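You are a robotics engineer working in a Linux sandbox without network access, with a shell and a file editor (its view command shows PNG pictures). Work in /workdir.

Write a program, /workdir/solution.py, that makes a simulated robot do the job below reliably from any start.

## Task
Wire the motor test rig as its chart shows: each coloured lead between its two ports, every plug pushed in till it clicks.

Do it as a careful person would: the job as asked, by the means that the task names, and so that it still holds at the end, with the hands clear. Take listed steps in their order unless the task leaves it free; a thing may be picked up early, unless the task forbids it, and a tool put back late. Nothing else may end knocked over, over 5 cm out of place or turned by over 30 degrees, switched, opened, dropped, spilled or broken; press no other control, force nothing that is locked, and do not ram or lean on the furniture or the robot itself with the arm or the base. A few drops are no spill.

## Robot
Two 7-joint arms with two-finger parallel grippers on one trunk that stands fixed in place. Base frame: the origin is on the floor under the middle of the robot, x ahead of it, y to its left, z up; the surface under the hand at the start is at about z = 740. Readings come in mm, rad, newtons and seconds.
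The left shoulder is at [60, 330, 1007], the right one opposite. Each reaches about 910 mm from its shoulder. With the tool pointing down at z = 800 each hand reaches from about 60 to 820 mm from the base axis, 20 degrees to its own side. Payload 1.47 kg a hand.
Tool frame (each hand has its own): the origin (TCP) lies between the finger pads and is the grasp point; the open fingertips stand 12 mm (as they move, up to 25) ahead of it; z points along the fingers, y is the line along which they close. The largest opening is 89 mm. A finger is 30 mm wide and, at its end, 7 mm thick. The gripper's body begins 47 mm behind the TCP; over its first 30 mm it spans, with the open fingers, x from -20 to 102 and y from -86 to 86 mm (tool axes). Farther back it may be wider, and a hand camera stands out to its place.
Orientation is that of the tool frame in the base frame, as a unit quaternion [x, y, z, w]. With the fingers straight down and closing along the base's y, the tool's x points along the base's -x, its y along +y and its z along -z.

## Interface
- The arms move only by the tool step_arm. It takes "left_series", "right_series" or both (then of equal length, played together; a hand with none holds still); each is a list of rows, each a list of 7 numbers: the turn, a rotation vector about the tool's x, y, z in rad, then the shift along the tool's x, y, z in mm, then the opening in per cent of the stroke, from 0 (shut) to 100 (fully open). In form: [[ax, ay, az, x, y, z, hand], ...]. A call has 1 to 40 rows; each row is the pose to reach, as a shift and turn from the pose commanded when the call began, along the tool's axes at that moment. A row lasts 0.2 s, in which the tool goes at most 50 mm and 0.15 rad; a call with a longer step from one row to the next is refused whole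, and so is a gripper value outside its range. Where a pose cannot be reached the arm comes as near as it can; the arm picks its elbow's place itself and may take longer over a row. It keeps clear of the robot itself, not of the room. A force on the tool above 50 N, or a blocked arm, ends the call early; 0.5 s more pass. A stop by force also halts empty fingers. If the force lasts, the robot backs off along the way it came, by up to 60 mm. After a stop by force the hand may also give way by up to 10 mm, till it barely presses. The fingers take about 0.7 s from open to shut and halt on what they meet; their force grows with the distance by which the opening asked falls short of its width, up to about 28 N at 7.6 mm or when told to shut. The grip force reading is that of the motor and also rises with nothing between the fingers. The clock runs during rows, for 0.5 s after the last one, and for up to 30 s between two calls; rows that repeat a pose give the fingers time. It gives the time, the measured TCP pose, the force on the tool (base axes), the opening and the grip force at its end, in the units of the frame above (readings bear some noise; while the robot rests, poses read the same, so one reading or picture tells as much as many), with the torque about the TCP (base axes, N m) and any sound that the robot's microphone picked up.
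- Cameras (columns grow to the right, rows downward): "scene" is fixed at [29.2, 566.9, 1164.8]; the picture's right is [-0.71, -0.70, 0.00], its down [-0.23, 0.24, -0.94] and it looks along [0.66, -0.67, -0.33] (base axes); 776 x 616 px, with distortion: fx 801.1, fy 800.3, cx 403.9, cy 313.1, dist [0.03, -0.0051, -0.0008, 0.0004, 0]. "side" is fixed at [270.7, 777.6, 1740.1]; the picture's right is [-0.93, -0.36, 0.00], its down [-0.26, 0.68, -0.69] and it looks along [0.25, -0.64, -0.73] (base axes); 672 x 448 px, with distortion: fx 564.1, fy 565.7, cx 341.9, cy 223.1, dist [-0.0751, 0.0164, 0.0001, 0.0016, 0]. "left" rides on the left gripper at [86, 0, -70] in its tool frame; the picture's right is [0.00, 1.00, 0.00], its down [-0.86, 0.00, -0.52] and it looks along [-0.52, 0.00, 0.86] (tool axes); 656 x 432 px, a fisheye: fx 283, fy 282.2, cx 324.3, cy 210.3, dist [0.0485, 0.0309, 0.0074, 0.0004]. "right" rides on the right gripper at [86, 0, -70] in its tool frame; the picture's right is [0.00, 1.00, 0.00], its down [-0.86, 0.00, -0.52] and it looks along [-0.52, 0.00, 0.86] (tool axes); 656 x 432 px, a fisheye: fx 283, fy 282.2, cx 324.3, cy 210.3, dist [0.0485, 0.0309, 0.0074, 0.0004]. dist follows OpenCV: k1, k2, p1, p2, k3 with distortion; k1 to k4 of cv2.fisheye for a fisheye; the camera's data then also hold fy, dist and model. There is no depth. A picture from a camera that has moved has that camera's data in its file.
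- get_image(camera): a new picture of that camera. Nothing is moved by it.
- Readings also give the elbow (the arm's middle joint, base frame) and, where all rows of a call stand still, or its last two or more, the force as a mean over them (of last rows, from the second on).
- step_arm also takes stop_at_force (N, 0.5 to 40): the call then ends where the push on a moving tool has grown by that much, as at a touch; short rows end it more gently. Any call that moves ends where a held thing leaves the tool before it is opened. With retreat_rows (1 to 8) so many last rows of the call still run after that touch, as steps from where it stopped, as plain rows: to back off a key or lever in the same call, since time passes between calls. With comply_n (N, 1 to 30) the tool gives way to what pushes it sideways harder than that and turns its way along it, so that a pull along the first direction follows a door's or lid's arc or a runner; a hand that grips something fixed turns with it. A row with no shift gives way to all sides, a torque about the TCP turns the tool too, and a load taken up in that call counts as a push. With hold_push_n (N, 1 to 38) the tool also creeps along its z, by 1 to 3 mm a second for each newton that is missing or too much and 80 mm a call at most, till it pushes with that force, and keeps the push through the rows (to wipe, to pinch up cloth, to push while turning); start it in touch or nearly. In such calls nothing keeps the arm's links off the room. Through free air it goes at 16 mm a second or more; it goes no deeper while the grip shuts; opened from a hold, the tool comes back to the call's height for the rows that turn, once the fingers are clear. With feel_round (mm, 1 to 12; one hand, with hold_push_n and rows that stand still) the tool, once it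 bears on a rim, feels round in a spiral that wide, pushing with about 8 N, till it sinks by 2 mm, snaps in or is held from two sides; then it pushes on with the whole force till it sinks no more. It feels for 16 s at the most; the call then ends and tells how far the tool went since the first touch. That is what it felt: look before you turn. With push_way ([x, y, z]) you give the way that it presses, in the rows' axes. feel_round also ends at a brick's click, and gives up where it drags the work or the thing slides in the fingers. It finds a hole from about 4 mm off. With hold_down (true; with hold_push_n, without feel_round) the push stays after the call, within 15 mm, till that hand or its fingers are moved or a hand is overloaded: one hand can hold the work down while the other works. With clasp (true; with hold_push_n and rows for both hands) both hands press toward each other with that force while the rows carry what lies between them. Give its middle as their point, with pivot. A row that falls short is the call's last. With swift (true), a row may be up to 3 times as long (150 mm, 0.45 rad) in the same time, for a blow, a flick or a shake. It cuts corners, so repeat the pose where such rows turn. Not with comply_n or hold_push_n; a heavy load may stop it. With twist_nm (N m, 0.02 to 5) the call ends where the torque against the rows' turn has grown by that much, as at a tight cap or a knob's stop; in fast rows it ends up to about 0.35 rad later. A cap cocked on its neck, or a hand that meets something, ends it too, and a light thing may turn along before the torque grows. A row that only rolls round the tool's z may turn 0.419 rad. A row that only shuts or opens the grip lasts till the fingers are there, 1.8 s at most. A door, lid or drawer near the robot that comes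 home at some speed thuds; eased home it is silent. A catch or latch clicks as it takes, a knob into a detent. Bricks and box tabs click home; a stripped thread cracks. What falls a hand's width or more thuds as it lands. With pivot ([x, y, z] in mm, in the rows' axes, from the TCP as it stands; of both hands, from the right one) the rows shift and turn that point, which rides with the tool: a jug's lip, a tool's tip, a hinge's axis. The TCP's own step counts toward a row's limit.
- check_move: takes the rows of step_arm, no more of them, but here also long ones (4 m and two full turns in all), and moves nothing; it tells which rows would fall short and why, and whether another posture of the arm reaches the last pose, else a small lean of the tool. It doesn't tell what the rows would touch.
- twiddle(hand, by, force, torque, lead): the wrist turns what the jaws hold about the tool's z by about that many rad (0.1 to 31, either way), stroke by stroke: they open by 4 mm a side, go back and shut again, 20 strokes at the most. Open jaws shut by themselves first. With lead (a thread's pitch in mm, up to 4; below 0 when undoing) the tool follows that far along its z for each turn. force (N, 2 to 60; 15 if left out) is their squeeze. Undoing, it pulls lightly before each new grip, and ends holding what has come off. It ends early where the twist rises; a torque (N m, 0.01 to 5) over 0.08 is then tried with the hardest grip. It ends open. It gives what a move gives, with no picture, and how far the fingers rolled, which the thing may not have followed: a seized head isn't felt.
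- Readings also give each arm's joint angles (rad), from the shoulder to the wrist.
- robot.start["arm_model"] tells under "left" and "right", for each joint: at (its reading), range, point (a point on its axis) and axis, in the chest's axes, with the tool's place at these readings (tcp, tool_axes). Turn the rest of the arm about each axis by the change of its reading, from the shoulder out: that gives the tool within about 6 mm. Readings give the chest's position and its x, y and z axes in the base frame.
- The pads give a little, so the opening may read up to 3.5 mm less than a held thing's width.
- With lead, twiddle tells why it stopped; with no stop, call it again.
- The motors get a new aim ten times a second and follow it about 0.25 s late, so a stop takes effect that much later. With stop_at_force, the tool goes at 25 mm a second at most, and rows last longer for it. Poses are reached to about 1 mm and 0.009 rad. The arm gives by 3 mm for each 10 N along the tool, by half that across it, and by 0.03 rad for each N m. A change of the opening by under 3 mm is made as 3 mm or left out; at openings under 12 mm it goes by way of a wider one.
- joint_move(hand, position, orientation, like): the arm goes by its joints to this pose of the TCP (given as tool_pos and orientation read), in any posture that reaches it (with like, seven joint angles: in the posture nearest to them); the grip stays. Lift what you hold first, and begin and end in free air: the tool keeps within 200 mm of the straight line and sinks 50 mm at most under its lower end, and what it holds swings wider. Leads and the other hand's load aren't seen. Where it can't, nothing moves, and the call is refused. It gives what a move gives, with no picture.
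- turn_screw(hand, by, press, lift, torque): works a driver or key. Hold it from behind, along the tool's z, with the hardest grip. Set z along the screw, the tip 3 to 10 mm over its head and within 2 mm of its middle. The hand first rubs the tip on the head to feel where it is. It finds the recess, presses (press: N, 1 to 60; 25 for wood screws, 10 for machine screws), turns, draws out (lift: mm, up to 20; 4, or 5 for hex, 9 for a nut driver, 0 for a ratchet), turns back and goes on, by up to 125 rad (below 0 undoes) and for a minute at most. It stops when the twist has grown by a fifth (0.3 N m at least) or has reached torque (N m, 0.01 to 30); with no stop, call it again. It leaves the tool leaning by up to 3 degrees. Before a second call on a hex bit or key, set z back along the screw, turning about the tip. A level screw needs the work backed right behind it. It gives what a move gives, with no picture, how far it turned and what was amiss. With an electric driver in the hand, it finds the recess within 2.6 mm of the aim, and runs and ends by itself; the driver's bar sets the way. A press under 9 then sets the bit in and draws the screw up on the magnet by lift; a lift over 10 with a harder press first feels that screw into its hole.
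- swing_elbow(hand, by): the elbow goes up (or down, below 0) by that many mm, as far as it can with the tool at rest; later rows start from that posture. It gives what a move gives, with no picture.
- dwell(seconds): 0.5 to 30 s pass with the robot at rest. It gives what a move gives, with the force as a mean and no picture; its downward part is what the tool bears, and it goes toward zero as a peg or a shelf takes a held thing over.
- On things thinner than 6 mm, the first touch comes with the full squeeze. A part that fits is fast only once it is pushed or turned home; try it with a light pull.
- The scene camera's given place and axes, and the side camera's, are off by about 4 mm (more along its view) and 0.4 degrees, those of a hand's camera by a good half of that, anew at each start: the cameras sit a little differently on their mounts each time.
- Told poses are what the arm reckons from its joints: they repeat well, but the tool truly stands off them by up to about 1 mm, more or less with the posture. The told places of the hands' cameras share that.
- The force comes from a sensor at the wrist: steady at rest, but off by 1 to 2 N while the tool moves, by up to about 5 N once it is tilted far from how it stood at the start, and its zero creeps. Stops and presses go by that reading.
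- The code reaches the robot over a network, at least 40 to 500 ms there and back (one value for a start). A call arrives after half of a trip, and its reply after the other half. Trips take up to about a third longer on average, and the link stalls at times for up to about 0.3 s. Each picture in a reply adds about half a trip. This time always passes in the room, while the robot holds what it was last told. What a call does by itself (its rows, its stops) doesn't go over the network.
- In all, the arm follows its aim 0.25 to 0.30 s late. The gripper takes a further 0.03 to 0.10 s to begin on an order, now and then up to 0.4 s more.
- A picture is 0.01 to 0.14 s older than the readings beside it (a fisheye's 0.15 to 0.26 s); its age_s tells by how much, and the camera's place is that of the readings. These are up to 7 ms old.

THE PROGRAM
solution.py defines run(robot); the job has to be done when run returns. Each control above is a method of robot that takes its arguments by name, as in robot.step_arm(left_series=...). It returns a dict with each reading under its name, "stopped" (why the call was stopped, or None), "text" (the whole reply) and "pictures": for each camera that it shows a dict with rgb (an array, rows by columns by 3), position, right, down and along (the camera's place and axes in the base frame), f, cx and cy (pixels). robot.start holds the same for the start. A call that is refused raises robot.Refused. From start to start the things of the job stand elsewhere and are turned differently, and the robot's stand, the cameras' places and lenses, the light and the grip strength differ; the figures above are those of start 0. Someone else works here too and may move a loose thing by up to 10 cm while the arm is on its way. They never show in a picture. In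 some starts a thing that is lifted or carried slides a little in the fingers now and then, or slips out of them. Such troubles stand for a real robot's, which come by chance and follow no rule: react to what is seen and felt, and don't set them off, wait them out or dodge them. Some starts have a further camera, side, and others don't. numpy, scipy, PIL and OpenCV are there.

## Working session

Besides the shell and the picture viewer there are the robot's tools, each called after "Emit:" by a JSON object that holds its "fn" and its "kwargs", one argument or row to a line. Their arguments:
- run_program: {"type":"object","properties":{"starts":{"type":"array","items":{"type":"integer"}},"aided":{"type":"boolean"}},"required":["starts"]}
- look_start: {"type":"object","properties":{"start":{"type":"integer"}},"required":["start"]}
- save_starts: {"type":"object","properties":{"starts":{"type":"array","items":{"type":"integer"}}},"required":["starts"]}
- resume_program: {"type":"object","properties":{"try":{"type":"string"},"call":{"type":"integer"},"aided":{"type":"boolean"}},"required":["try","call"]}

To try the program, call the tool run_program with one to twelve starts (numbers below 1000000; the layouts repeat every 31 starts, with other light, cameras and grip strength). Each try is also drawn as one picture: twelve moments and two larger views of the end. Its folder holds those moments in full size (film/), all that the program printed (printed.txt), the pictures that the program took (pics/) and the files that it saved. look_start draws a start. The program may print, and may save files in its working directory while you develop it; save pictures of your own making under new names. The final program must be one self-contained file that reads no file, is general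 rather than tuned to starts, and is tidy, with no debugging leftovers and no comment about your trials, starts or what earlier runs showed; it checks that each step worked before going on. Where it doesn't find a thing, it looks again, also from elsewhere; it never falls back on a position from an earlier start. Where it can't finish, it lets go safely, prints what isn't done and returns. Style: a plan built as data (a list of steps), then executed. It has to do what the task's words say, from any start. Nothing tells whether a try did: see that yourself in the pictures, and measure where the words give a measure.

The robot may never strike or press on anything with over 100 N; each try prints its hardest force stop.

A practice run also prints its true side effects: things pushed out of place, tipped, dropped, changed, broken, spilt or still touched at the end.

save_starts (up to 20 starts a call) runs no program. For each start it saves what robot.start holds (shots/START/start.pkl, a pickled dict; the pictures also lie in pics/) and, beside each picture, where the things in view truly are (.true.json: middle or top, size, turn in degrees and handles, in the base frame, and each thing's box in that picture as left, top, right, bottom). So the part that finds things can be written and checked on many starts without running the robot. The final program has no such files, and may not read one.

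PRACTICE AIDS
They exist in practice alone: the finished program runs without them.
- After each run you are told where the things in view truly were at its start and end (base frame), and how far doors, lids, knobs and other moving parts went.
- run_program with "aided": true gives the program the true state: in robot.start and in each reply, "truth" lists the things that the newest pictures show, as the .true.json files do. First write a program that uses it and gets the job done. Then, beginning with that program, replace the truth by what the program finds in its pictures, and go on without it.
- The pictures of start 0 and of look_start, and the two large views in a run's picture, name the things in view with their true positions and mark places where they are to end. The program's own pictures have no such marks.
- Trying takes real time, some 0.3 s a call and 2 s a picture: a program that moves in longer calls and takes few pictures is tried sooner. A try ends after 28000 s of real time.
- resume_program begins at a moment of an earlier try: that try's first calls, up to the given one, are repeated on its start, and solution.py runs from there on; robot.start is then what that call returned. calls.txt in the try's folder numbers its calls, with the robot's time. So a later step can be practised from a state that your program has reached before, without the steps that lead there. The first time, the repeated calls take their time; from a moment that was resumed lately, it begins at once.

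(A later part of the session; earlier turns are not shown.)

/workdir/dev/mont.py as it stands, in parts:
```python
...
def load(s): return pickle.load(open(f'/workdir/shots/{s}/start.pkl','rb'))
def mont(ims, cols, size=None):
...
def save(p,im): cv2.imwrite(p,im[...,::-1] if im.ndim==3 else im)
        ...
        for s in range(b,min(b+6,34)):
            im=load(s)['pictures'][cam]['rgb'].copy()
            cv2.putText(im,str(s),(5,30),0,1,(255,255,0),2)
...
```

View /workdir/view/m_scene_0.png

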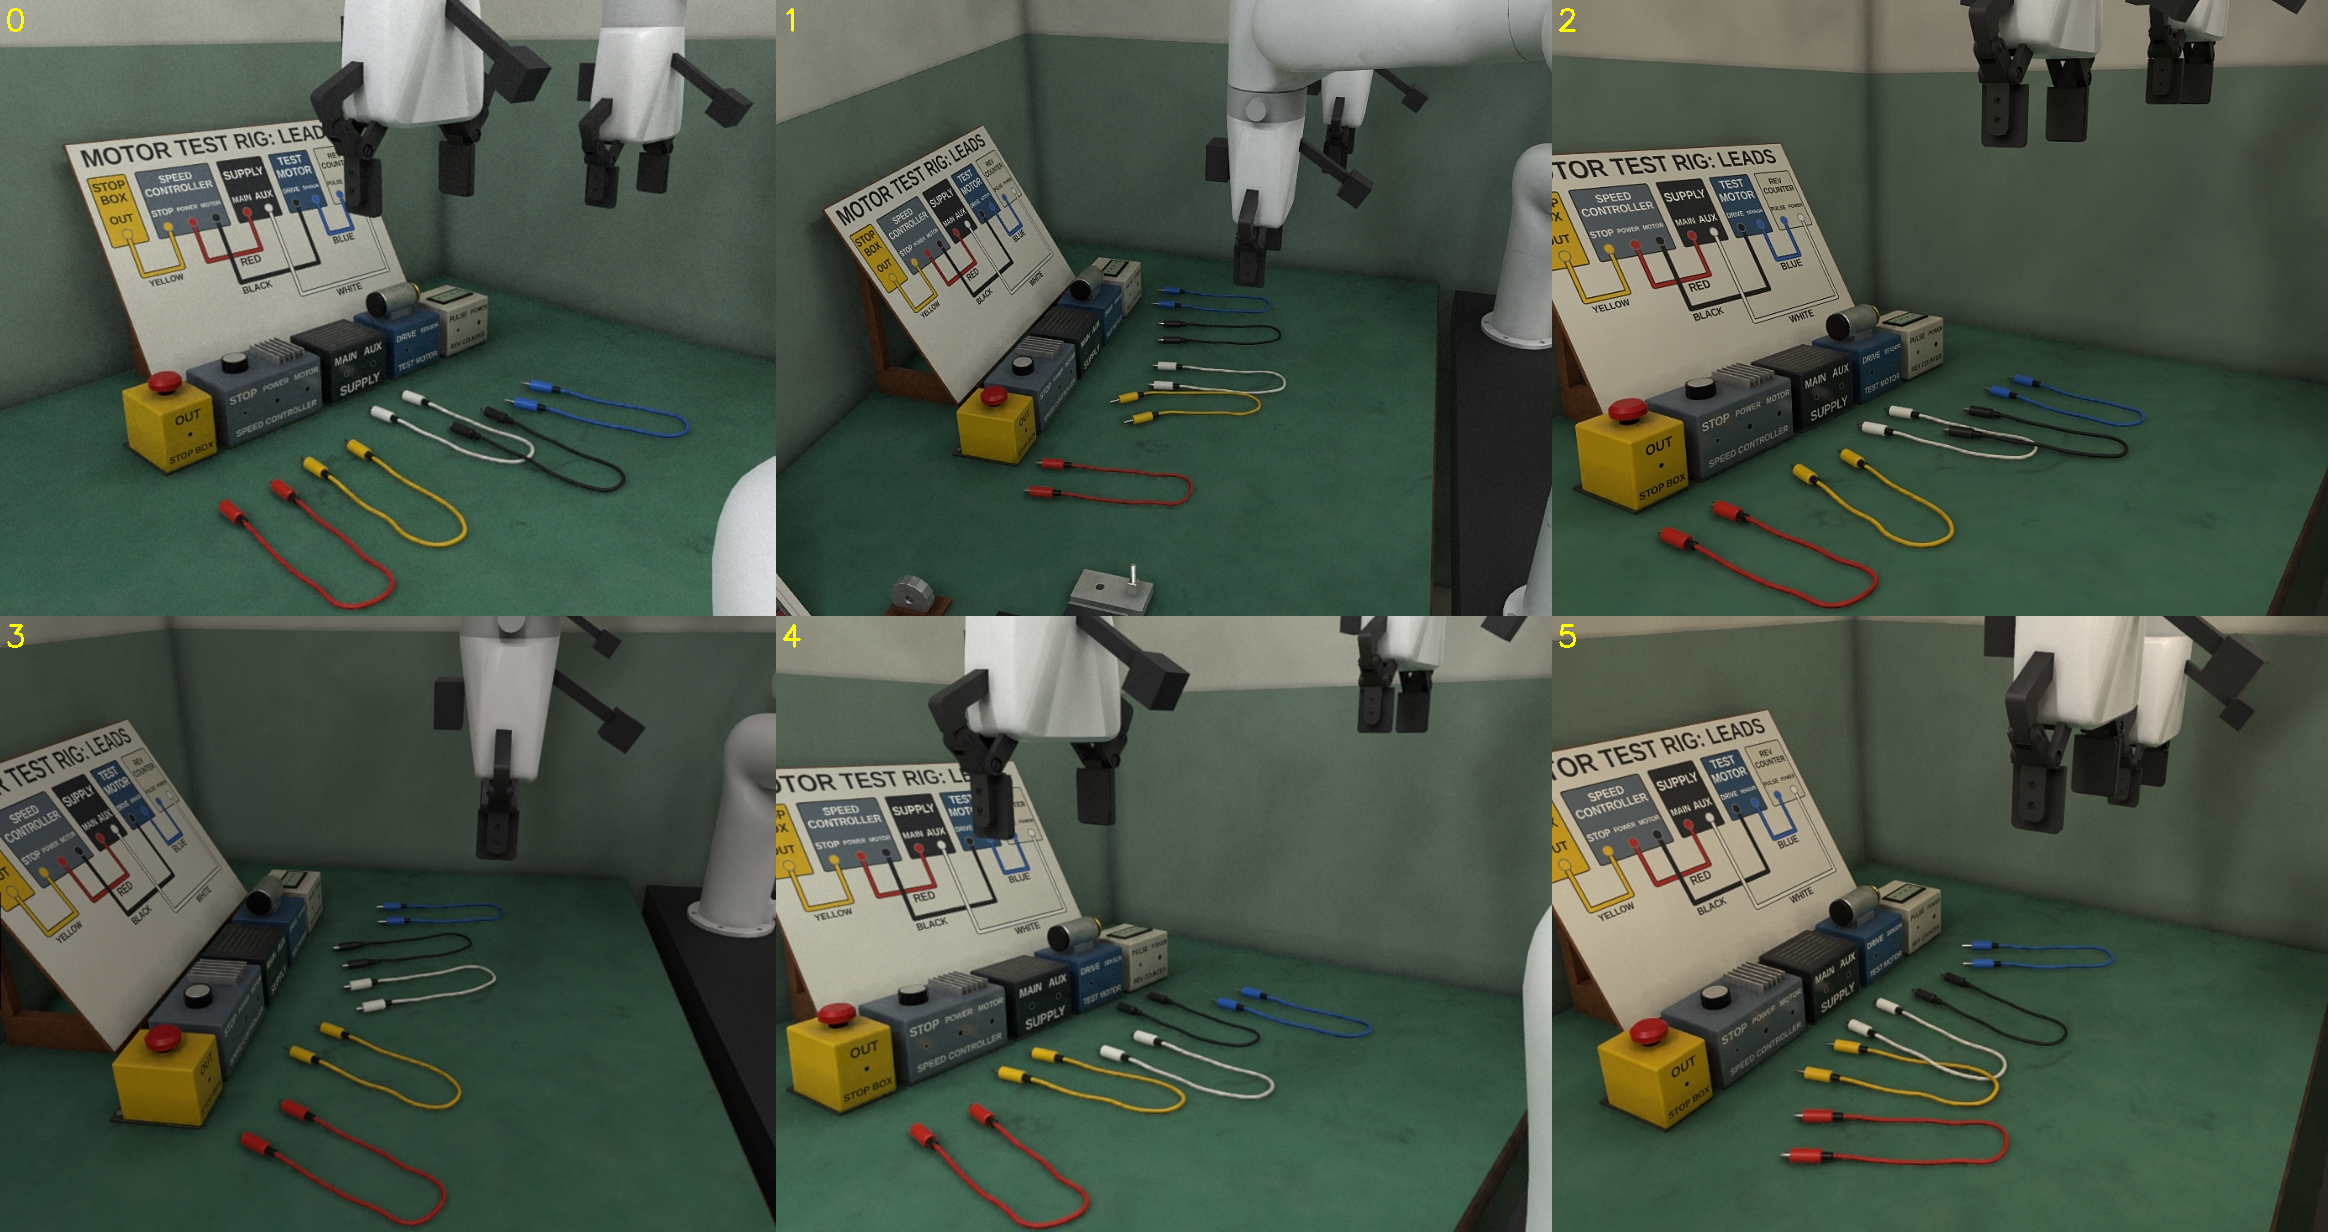

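View /workdir/view/m_left_0.png

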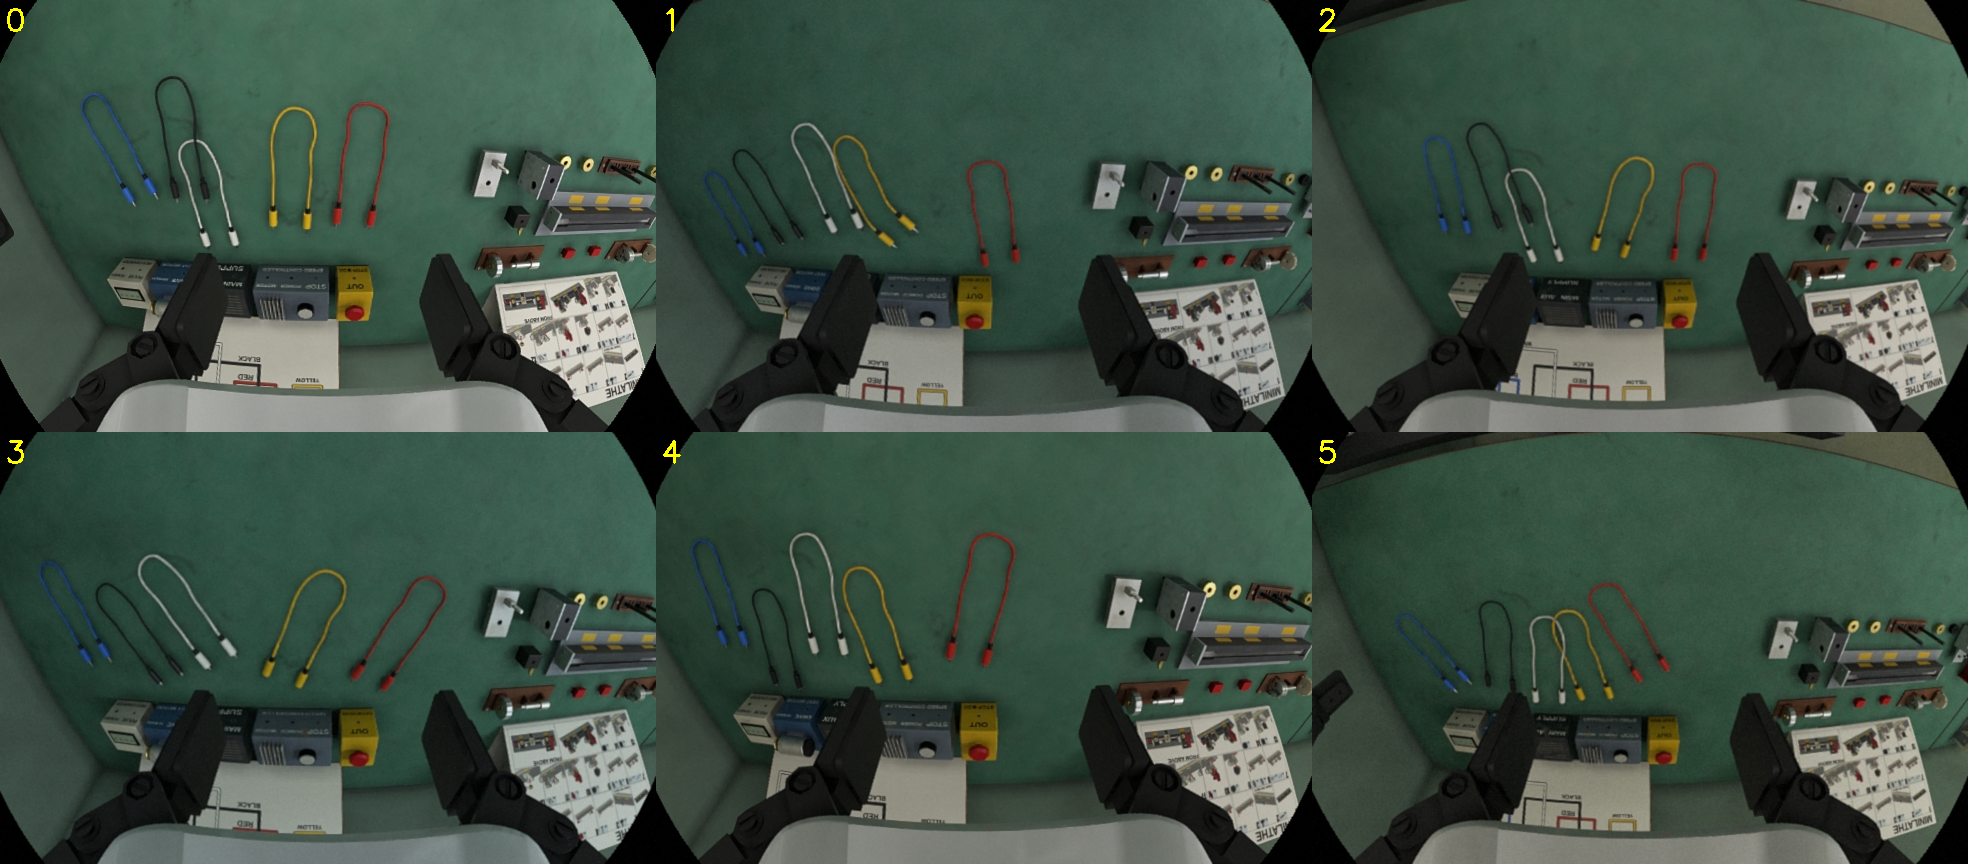

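```bash
cd /workdir; cat > dev/geo.py <<'E'
import numpy as np, cv2
def project(c,P):
    P=np.asarray(P,float); sh=P.shape[:-1]
    R=np.array([c['right'],c['down'],c['along']],float)
    Q=(P.reshape(-1,3)-np.asarray(c['position']))@R.T
    d=c['dist']
    if c['model']=='fisheye':
        r=np.hypot(Q[:,0],Q[:,1]); th=np.arctan2(r,Q[:,2]); t2=th*th
        td=th*(1+t2*(d[0]+t2*(d[1]+t2*(d[2]+t2*d[3]))))
        s=td/np.maximum(r,1e-9); x=Q[:,0]*s; y=Q[:,1]*s
    else:
        a=Q[:,0]/Q[:,2]; b=Q[:,1]/Q[:,2]; r2=a*a+b*b
        k=1+r2*(d[0]+r2*(d[1]+r2*d[4]))
        x=a*k+2*d[2]*a*b+d[3]*(r2+2*a*a); y=b*k+d[2]*(r2+2*b*b)+2*d[3]*a*b
    return np.stack([c['f']*x+c['cx'],c['fy']*y+c['cy']],-1).reshape(sh+(2,))
def rays(c,uv):
    uv=np.asarray(uv,float); sh=uv.shape[:-1]; uv=uv.reshape(-1,2)
    x=(uv[:,0]-c['cx'])/c['f']; y=(uv[:,1]-c['cy'])/c['fy']; d=c['dist']
    if c['model']=='fisheye':
        td=np.hypot(x,y); th=td.copy()
        for _ in range(12):
            t2=th*th
            f=th*(1+t2*(d[0]+t2*(d[1]+t2*(d[2]+t2*d[3]))))-td
            g=1+t2*(3*d[0]+t2*(5*d[1]+t2*(7*d[2]+t2*9*d[3])))
            th-=f/g
        s=np.sin(th)/np.maximum(td,1e-9); Q=np.stack([x*s,y*s,np.cos(th)],-1)
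    else:
        p=cv2.undistortPoints(np.stack([x,y],-1)[:,None],np.eye(3),np.array(d,float))[:,0]
        Q=np.c_[p,np.ones(len(p))]; Q/=np.linalg.norm(Q,axis=1)[:,None]
    R=np.array([c['right'],c['down'],c['along']],float)
    return (Q@R).reshape(sh+(3,))
def onplane(c,uv,p0,n):
    r=rays(c,uv); o=np.asarray(c['position'],float)
    t=((np.asarray(p0)-o)@n)/(r@n)
    return o+r*t[...,None]
def ortho(c,o,u,v,w,h,interp=cv2.INTER_CUBIC):
    j,i=np.meshgrid(np.arange(w),np.arange(h))
    P=np.asarray(o,float)+j[...,None]*np.asarray(u,float)+i[...,None]*np.asarray(v,float)
    uv=project(c,P).astype(np.float32)
    return cv2.remap(c['rgb'],uv[...,0],uv[...,1],interp)
E
cat > dev/a1.py <<'E'
import sys; sys.path.insert(0,'/workdir/dev')
from geo import *; from mont import *; import json
ims=[]
for s in range(34):
    d=load(s)
    a=ortho(d['pictures']['left'],[820,350,746],[0,-1.5,0],[-1.5,0,0],480,330)
    b=ortho(d['pictures']['right'],[820,350,746],[0,-1.5,0],[-1.5,0,0],480,330)
    a[:,240:]=b[:,240:]
    a=np.clip(a*1.4,0,255).astype(np.uint8)
    cv2.putText(a,str(s),(5,320),0,1,(255,255,0),2)
    ims.append(a)
save('/workdir/view/o1.png',mont(ims[:16],4)); save('/workdir/view/o2.png',mont(ims[16:32],4))
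for s in range(34):
    T={}
    for cam in ['left','right','scene','side']:
        for t in json.load(open(f'/workdir/shots/{s}/pics/000_{cam}.true.json'))['things']:
            T[(t['name'],tuple(t['centre']))]=t
    print(s,' '.join(f"{t['name'][:3]}({t['centre'][0]:.0f},{t['centre'][1]:.0f},{t['centre'][2]:.0f};{t['yaw']+90:.0f},{t['tilt']},{t['size'][2]:.0f})" for k,t in sorted(T.items()) if 'plug' in t['name']), set(k[0] for k in T if 'plug' not in k[0] and 'lead' not in k[0]))
E
python3 dev/a1.py
```

```text
0 bla(545,-97,746;-1,90,48) bla(547,-41,746;0,89,48) blu(539,-143,746;17,90,52) blu(555,-196,746;17,90,52) red(592,173,746;-5,90,48) red(597,229,746;-5,90,48) whi(641,-7,746;4,90,48) whi(645,-63,746;4,90,48) yel(601,68,746;-5,90,52) yel(606,124,746;-5,90,52) {'saddle'}
1 bla(606,-133,746;15,90,48) bla(621,-187,746;15,90,48) blu(652,-254,746;7,90,52) blu(660,-309,746;7,90,52) red(652,277,746;9,90,48) red(661,222,746;9,90,48) whi(579,3,746;11,90,48) whi(590,-52,746;11,90,48) yel(585,94,746;40,90,52) yel(621,50,746;40,90,52) {'saddle'}
2 bla(550,-74,746;10,89,48) bla(563,-139,746;8,90,48) blu(573,-267,746;-5,90,52) blu(578,-212,746;-5,90,52) red(633,192,746;-1,90,48) red(635,248,746;-1,90,48) whi(638,-30,746;7,90,48) whi(642,-87,746;8,90,48) yel(612,46,746;-17,90,52) yel(628,99,746;-17,90,52) set()
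3 bla(615,-104,746;25,90,48) bla(638,-155,746;25,90,48) blu(584,-248,746;13,90,52) blu(597,-303,746;13,90,52) red(620,202,746;-26,90,48) red(644,252,746;-26,90,48) whi(575,0,746;27,90,48) whi(601,-49,746;27,90,48) yel(616,59,746;-24,90,52) yel(639,111,746;-24,90,52) {'saddle'}
4 bla(656,-188,746;-8,90,48) bla(664,-132,746;-8,90,48) blu(567,-277,746;-3,90,52) blu(570,-221,746;-3,90,52) red(593,164,746;-13,90,48) red(606,219,746;-13,90,48) whi(584,-68,746;-2,90,48) whi(586,-12,746;-2,90,48) yel(637,89,746;9,90,52) yel(646,34,746;9,90,52) {'saddle'}
5 bla(615,-156,746;-10,90,48) bla(625,-101,746;-10,90,48) blu(606,-214,746;30,90,52) blu(634,-262,746;30,90,52) red(567,200,746;28,90,48) red(593,151,746;28,90,48) whi(651,1,746;-8,90,48) whi(652,-57,746;-8,90,48) yel(638,97,746;13,90,52) yel(643,40,746;13,90,52) set()
6 bla(658,-150,746;-8,90,48) bla(666,-94,746;-9,90,48) blu(604,-268,746;-2,90,52) blu(606,-212,746;-2,90,52) red(612,221,746;25,90,48) red(636,170,746;25,90,48) whi(577,-65,746;-19,90,48) whi(591,-10,746;-15,88,48) yel(615,108,746;22,90,52) yel(634,56,746;21,90,52) set()
7 bla(551,-119,746;21,90,48) bla(563,-162,746;26,90,48) blu(591,-272,746;-3,90,52) blu(592,-216,746;-3,90,52) red(590,181,746;-18,90,48) red(607,235,746;-18,90,48) whi(613,-27,746;6,90,48) whi(620,-82,746;6,90,48) yel(592,132,746;14,90,52) yel(605,77,746;14,90,52) {'saddle'}
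8 bla(575,-100,746;19,90,48) bla(593,-153,746;19,90,48) blu(533,-203,746;7,90,52) blu(539,-258,746;7,90,52) red(618,160,746;-5,90,48) red(623,216,746;-5,90,48) whi(570,-32,746;5,90,48) whi(586,-60,746;11,90,48) yel(606,99,746;28,90,52) yel(630,48,746;27,90,52) {'saddle'}
9 bla(606,-196,746;-8,90,48) bla(624,-155,746;-5,90,48) blu(665,-321,746;9,90,52) blu(674,-377,746;9,90,52) red(621,194,746;24,90,48) red(644,143,746;24,90,48) whi(618,-43,746;24,90,48) whi(635,-93,746;19,90,48) yel(642,54,746;9,90,52) yel(651,-1,746;9,90,52) {'saddle'}
10 bla(597,-161,746;-1,90,48) bla(598,-105,746;-1,90,48) blu(604,-209,746;11,90,52) blu(614,-264,746;11,90,52) red(594,204,746;27,90,48) red(619,154,746;27,90,48) whi(650,-6,746;-6,90,48) whi(656,-62,746;-7,90,48) yel(630,88,746;14,90,52) yel(637,31,746;13,90,52) {'saddle'}
11 bla(562,-282,746;-23,90,48) bla(585,-231,746;-23,90,48) blu(595,-347,746;1,90,52) blu(596,-403,746;1,90,52) red(635,139,746;26,90,48) red(655,86,746;25,90,48) whi(619,-145,746;-24,90,48) whi(641,-94,746;-24,90,48) yel(596,-44,746;-17,90,52) yel(610,12,746;-10,89,52) {'saddle'}
12 bla(581,-190,746;-48,90,48) bla(616,-144,746;-45,89,48) blu(664,-268,746;12,90,52) blu(675,-323,746;12,90,52) red(636,225,746;-34,90,48) red(668,271,746;-34,90,48) whi(633,-90,746;-10,90,48) whi(639,-34,746;-4,90,48) yel(605,42,746;-1,90,52) yel(606,98,746;-1,90,52) {'saddle'}
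13 bla(588,-180,746;-10,90,48) bla(598,-125,746;-10,90,48) blu(556,-234,746;17,90,52) blu(572,-288,746;17,90,52) red(633,252,746;30,90,48) red(657,201,746;27,90,48) whi(621,-90,746;-7,90,48) whi(628,-34,746;-7,90,48) yel(629,46,746;-18,90,52) yel(669,92,746;-14,90,52) set()
14 bla(604,-114,746;22,90,48) bla(625,-164,747;21,87,48) blu(592,-282,746;-36,90,52) blu(624,-237,746;-35,90,52) red(598,164,746;2,90,48) red(613,216,746;1,90,48) whi(602,-40,746;-8,90,48) whi(610,16,746;-8,90,48) yel(621,62,746;-21,90,52) yel(638,116,746;-19,90,52) {'saddle'}
15 bla(533,-91,746;11,90,48) bla(544,-146,746;11,90,48) blu(599,-218,746;17,90,52) blu(616,-271,746;17,90,52) red(599,170,746;-12,90,48) red(610,225,746;-12,90,48) whi(559,15,746;25,90,48) whi(583,-36,746;25,90,48) yel(594,75,746;-4,90,52) yel(598,131,746;-4,90,52) set()
16 bla(628,-280,746;-11,90,48) bla(638,-225,746;-11,90,48) blu(613,-409,746;-5,90,52) blu(618,-353,746;-5,90,52) red(600,87,746;-6,90,48) red(605,143,746;-6,90,48) whi(585,-130,746;-4,90,48) whi(590,-75,746;-4,90,48) yel(619,25,746;9,90,52) yel(627,-30,746;9,90,52) {'saddle'}
17 bla(549,-87,746;-12,90,48) bla(560,-32,746;-12,90,48) blu(610,-212,746;31,90,52) blu(639,-260,746;31,90,52) red(657,193,746;-2,90,48) red(659,249,746;-2,90,48) whi(651,-17,746;9,90,48) whi(660,-72,746;9,90,48) yel(610,51,746;-30,90,52) yel(638,100,746;-30,90,52) set()
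18 bla(527,-40,746;14,90,48) bla(540,-95,746;14,90,48) blu(615,-262,746;34,90,52) blu(647,-308,746;34,90,52) red(641,172,746;-5,90,48) red(645,228,746;-5,90,48) whi(646,-67,746;-10,90,48) whi(656,-12,746;-10,90,48) yel(616,117,746;14,90,52) yel(630,62,746;14,90,52) set()
19 bla(606,-147,746;3,90,48) bla(610,-92,746;-3,90,48) blu(511,-104,746;27,88,52) blu(541,-195,746;11,90,52) red(645,275,746;17,90,48) red(662,221,746;17,90,48) whi(644,-58,746;0,90,48) whi(644,-2,746;0,90,48) yel(602,34,746;-9,90,52) yel(611,89,746;-9,90,52) set()
20 bla(619,-132,746;12,90,48) bla(631,-187,746;12,90,48) blu(624,-261,746;14,90,52) blu(638,-315,746;14,90,52) red(587,208,746;7,90,48) red(594,153,746;7,90,48) whi(632,7,746;12,90,48) whi(643,-48,746;12,90,48) yel(602,46,746;-11,90,52) yel(612,101,746;-11,90,52) set()
21 bla(613,-105,746;10,90,48) bla(623,-160,746;10,90,48) blu(608,-204,746;16,90,52) blu(623,-258,746;16,90,52) red(639,224,746;-11,90,48) red(649,279,746;-11,90,48) whi(610,-40,746;-33,90,48) whi(633,3,746;-28,90,48) yel(595,81,747;5,88,52) yel(611,134,746;4,90,52) {'saddle'}
22 bla(558,-191,746;-9,90,48) bla(561,-136,746;-11,90,48) blu(521,-281,746;24,90,52) blu(544,-332,746;24,90,52) red(586,90,746;-35,90,48) red(618,136,746;-35,90,48) whi(599,-19,746;18,90,48) whi(610,-71,746;15,90,48) yel(653,75,746;8,90,52) yel(661,19,746;8,90,52) {'saddle'}
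23 bla(484,-174,746;107,90,48) bla(561,-91,746;184,91,48) blu(576,-287,747;158,93,52) blu(591,-236,746;195,90,52) red(648,231,746;-4,90,48) red(651,287,746;-4,90,48) whi(629,-8,746;10,90,48) whi(639,-63,746;10,90,48) yel(648,122,746;5,90,52) yel(653,66,746;5,90,52) set()
24 bla(541,-92,746;-14,90,48) bla(554,-37,746;-14,90,48) blu(589,-263,746;-7,90,52) blu(596,-208,746;-7,90,52) red(609,231,746;25,90,48) red(633,180,746;25,90,48) whi(642,-14,746;-3,90,48) whi(644,-66,746;-6,90,48) yel(617,97,746;19,90,52) yel(631,42,746;16,90,52) set()
25 bla(548,-114,746;18,90,48) bla(565,-167,746;18,90,48) blu(649,-270,746;29,90,52) blu(676,-318,746;29,90,52) red(667,225,746;-2,90,48) red(668,281,746;-2,90,48) whi(615,11,746;29,90,48) whi(642,-38,746;29,90,48) yel(630,132,746;2,90,52) yel(632,76,746;2,90,52) {'saddle'}
26 bla(604,-91,746;8,90,48) bla(612,-147,746;8,90,48) blu(578,-261,746;-8,90,52) blu(586,-205,746;-8,90,52) red(602,257,746;15,90,48) red(617,203,746;15,90,48) whi(640,5,746;1,90,48) whi(641,-51,746;1,90,48) yel(634,57,746;-10,90,52) yel(643,112,746;-10,90,52) set()
27 bla(569,-195,746;-27,90,48) bla(595,-146,747;-23,88,48) blu(641,-281,746;9,90,52) blu(650,-337,746;9,90,52) red(650,182,746;9,90,48) red(659,126,746;9,90,48) whi(609,-40,746;21,90,48) whi(627,-93,746;21,90,48) yel(621,59,746;21,90,52) yel(641,6,746;21,90,52) set()
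28 bla(580,-194,746;-30,90,48) bla(605,-144,746;-32,90,48) blu(579,-300,746;-8,90,52) blu(587,-245,746;-8,90,52) red(630,169,747;-5,88,48) red(647,213,746;-14,90,48) whi(606,-6,746;13,90,48) whi(634,-53,746;13,90,48) yel(628,60,746;-36,90,52) yel(659,107,746;-32,90,52) {'saddle'}
29 bla(534,-101,746;14,90,48) bla(548,-155,746;14,90,48) blu(600,-215,746;16,90,52) blu(616,-269,746;16,90,52) red(614,263,746;14,90,48) red(627,208,746;14,90,48) whi(564,73,746;3,90,48) whi(566,18,746;1,90,48) yel(627,117,746;13,90,52) yel(640,63,746;14,90,52) {'saddle'}
30 bla(554,-189,746;-23,90,48) bla(576,-137,746;-23,90,48) blu(548,-255,746;8,90,52) blu(556,-310,746;8,90,52) red(617,113,746;-8,90,48) red(625,169,746;-8,90,48) whi(634,-93,746;-6,90,48) whi(634,-37,746;-6,90,48) yel(636,-9,746;9,88,52) yel(644,51,746;4,90,52) {'saddle'}
31 bla(545,-97,746;-1,90,48) bla(547,-41,746;0,89,48) blu(539,-143,746;17,90,52) blu(555,-196,746;17,90,52) red(592,173,746;-5,90,48) red(597,229,746;-5,90,48) whi(641,-7,746;4,90,48) whi(645,-63,746;4,90,48) yel(601,68,746;-5,90,52) yel(606,124,746;-5,90,52) {'saddle'}
32 bla(606,-132,746;15,90,48) bla(621,-186,746;15,90,48) blu(653,-254,746;7,90,52) blu(660,-309,746;7,90,52) red(652,278,746;9,90,48) red(661,222,746;9,90,48) whi(579,3,746;11,90,48) whi(590,-51,746;11,90,48) yel(585,94,746;40,90,52) yel(621,51,746;40,90,52) {'saddle'}
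33 bla(550,-74,746;10,89,48) bla(563,-140,746;8,90,48) blu(573,-268,746;-5,90,52) blu(578,-212,746;-5,90,52) red(634,192,746;-1,90,48) red(635,248,746;-1,90,48) whi(638,-30,746;7,90,48) whi(642,-87,746;8,90,48) yel(612,45,746;-17,90,52) yel(628,99,746;-17,90,52) set()
```

View /workdir/view/o1.png

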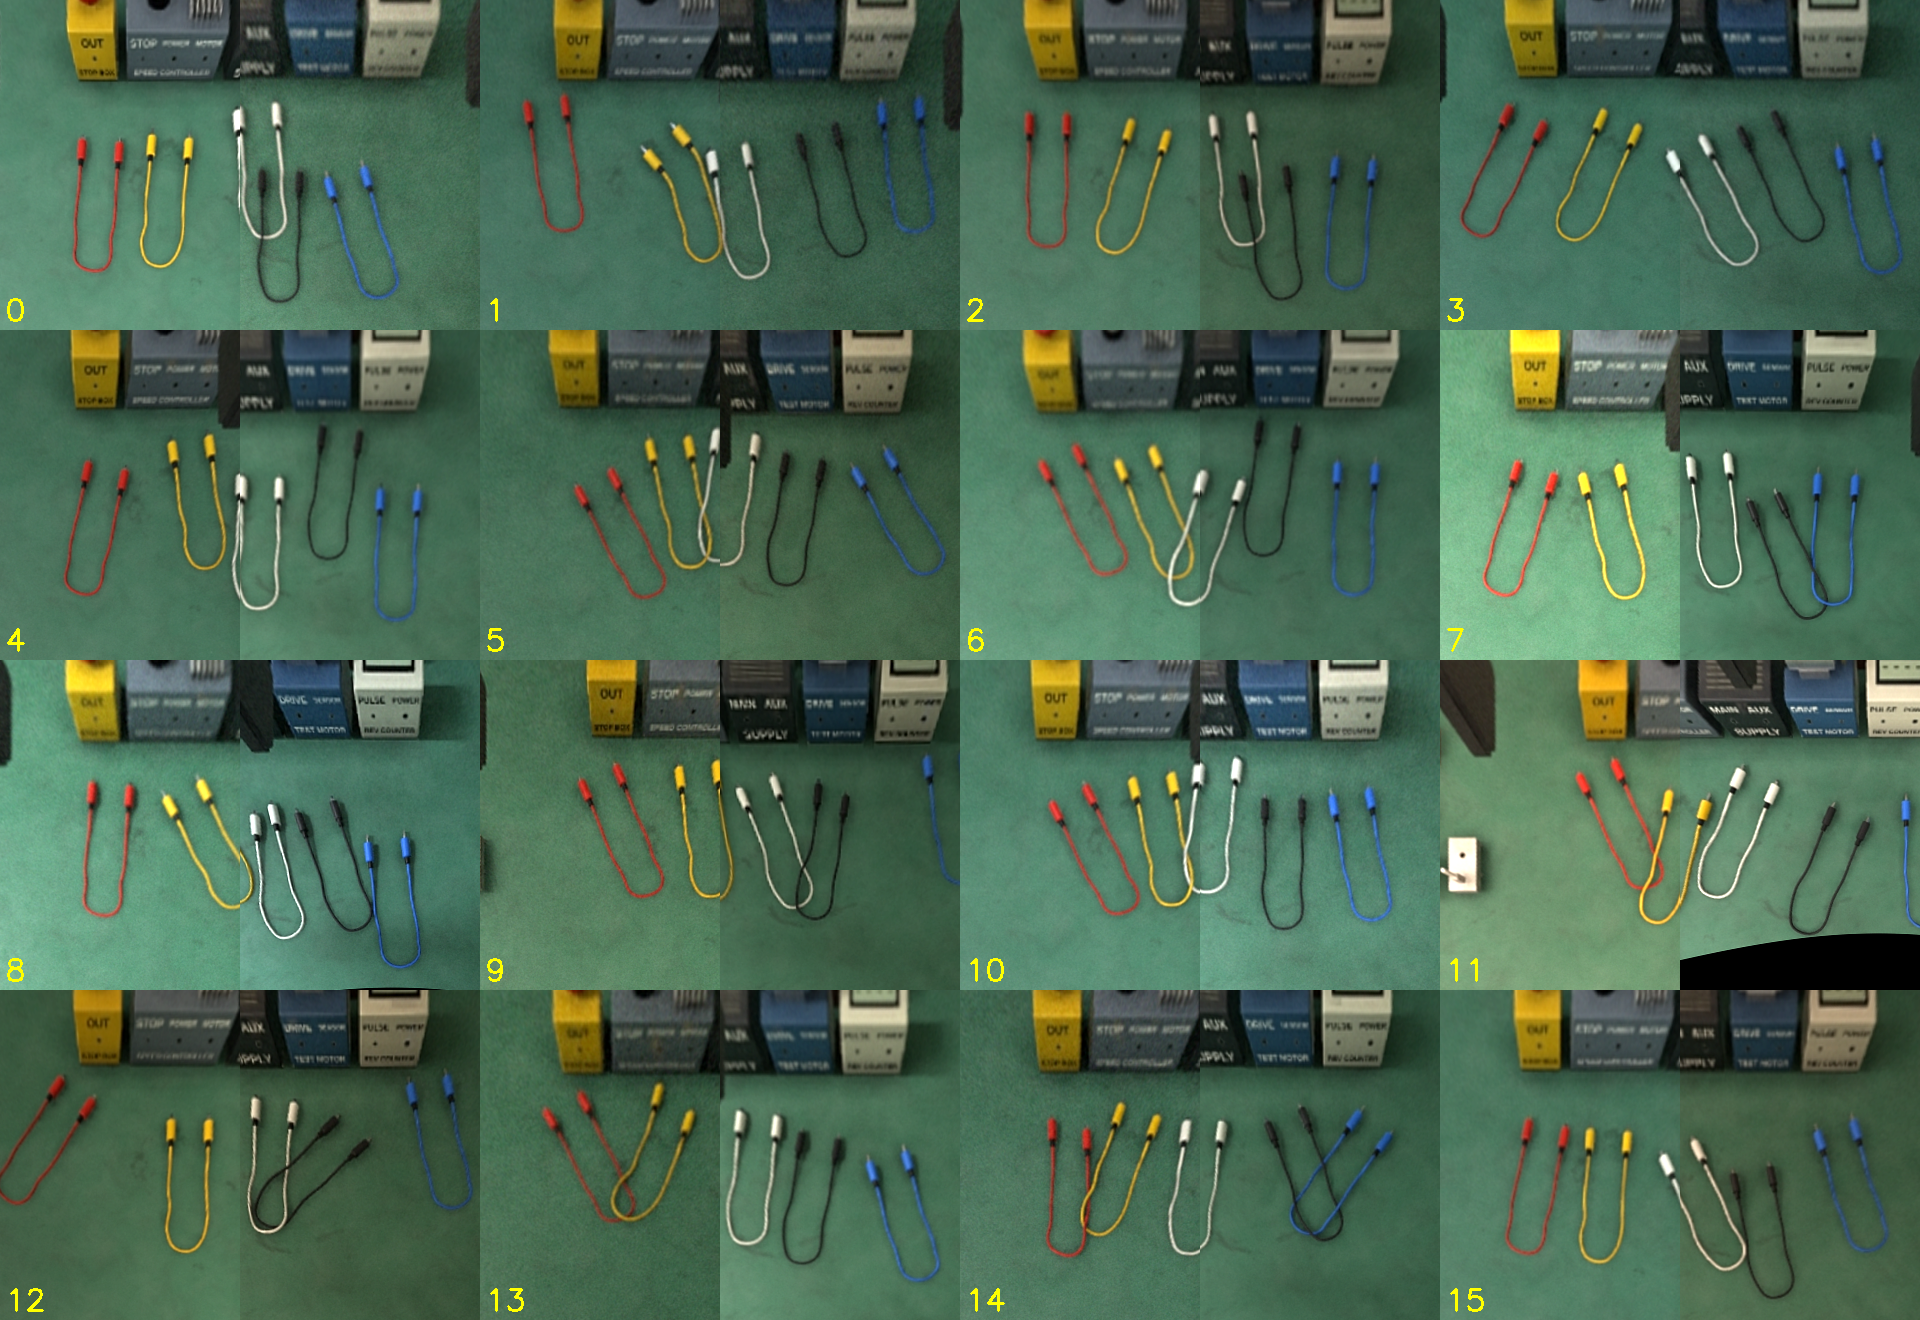

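View /workdir/view/o2.png

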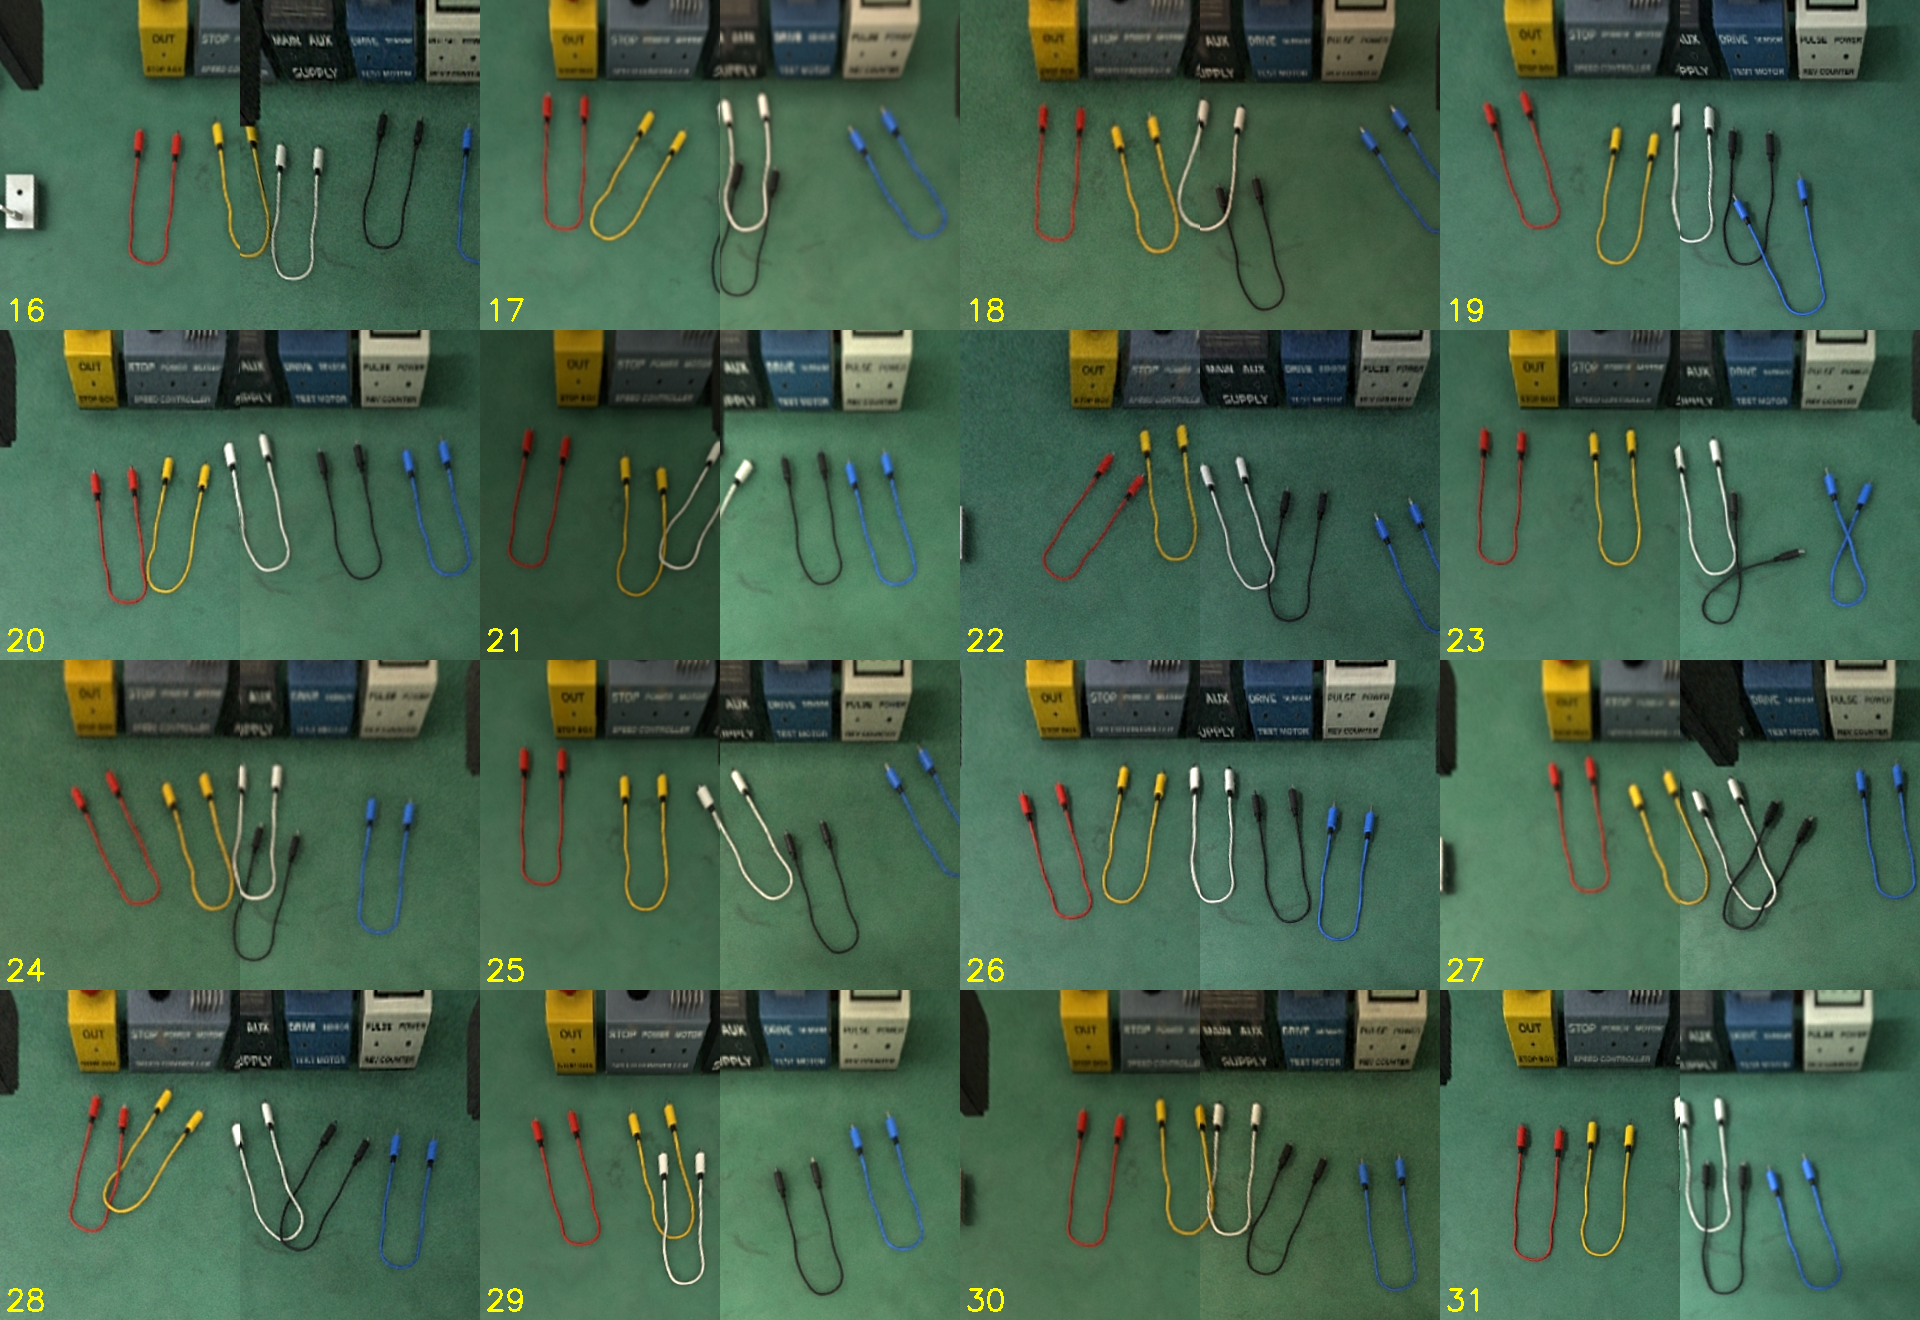

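```bash
cd /workdir; cat > dev/a2.py <<'E'
import sys; sys.path.insert(0,'/workdir/dev')
from geo import *; from mont import *; import json
ims=[]
for s in range(31):
    d=load(s)
    a=ortho(d['pictures']['scene'],[930,250,1060],[0,-1.6,0],[-0.6,0,-1.3],370,200)
    a=np.clip(a*1.2,0,255).astype(np.uint8)
    cv2.putText(a,str(s),(5,190),0,0.7,(255,255,0),2)
    ims.append(a)
save('/workdir/view/o1.png',mont(ims,5))
E
python3 dev/a2.py
```

```text
(no output)
```

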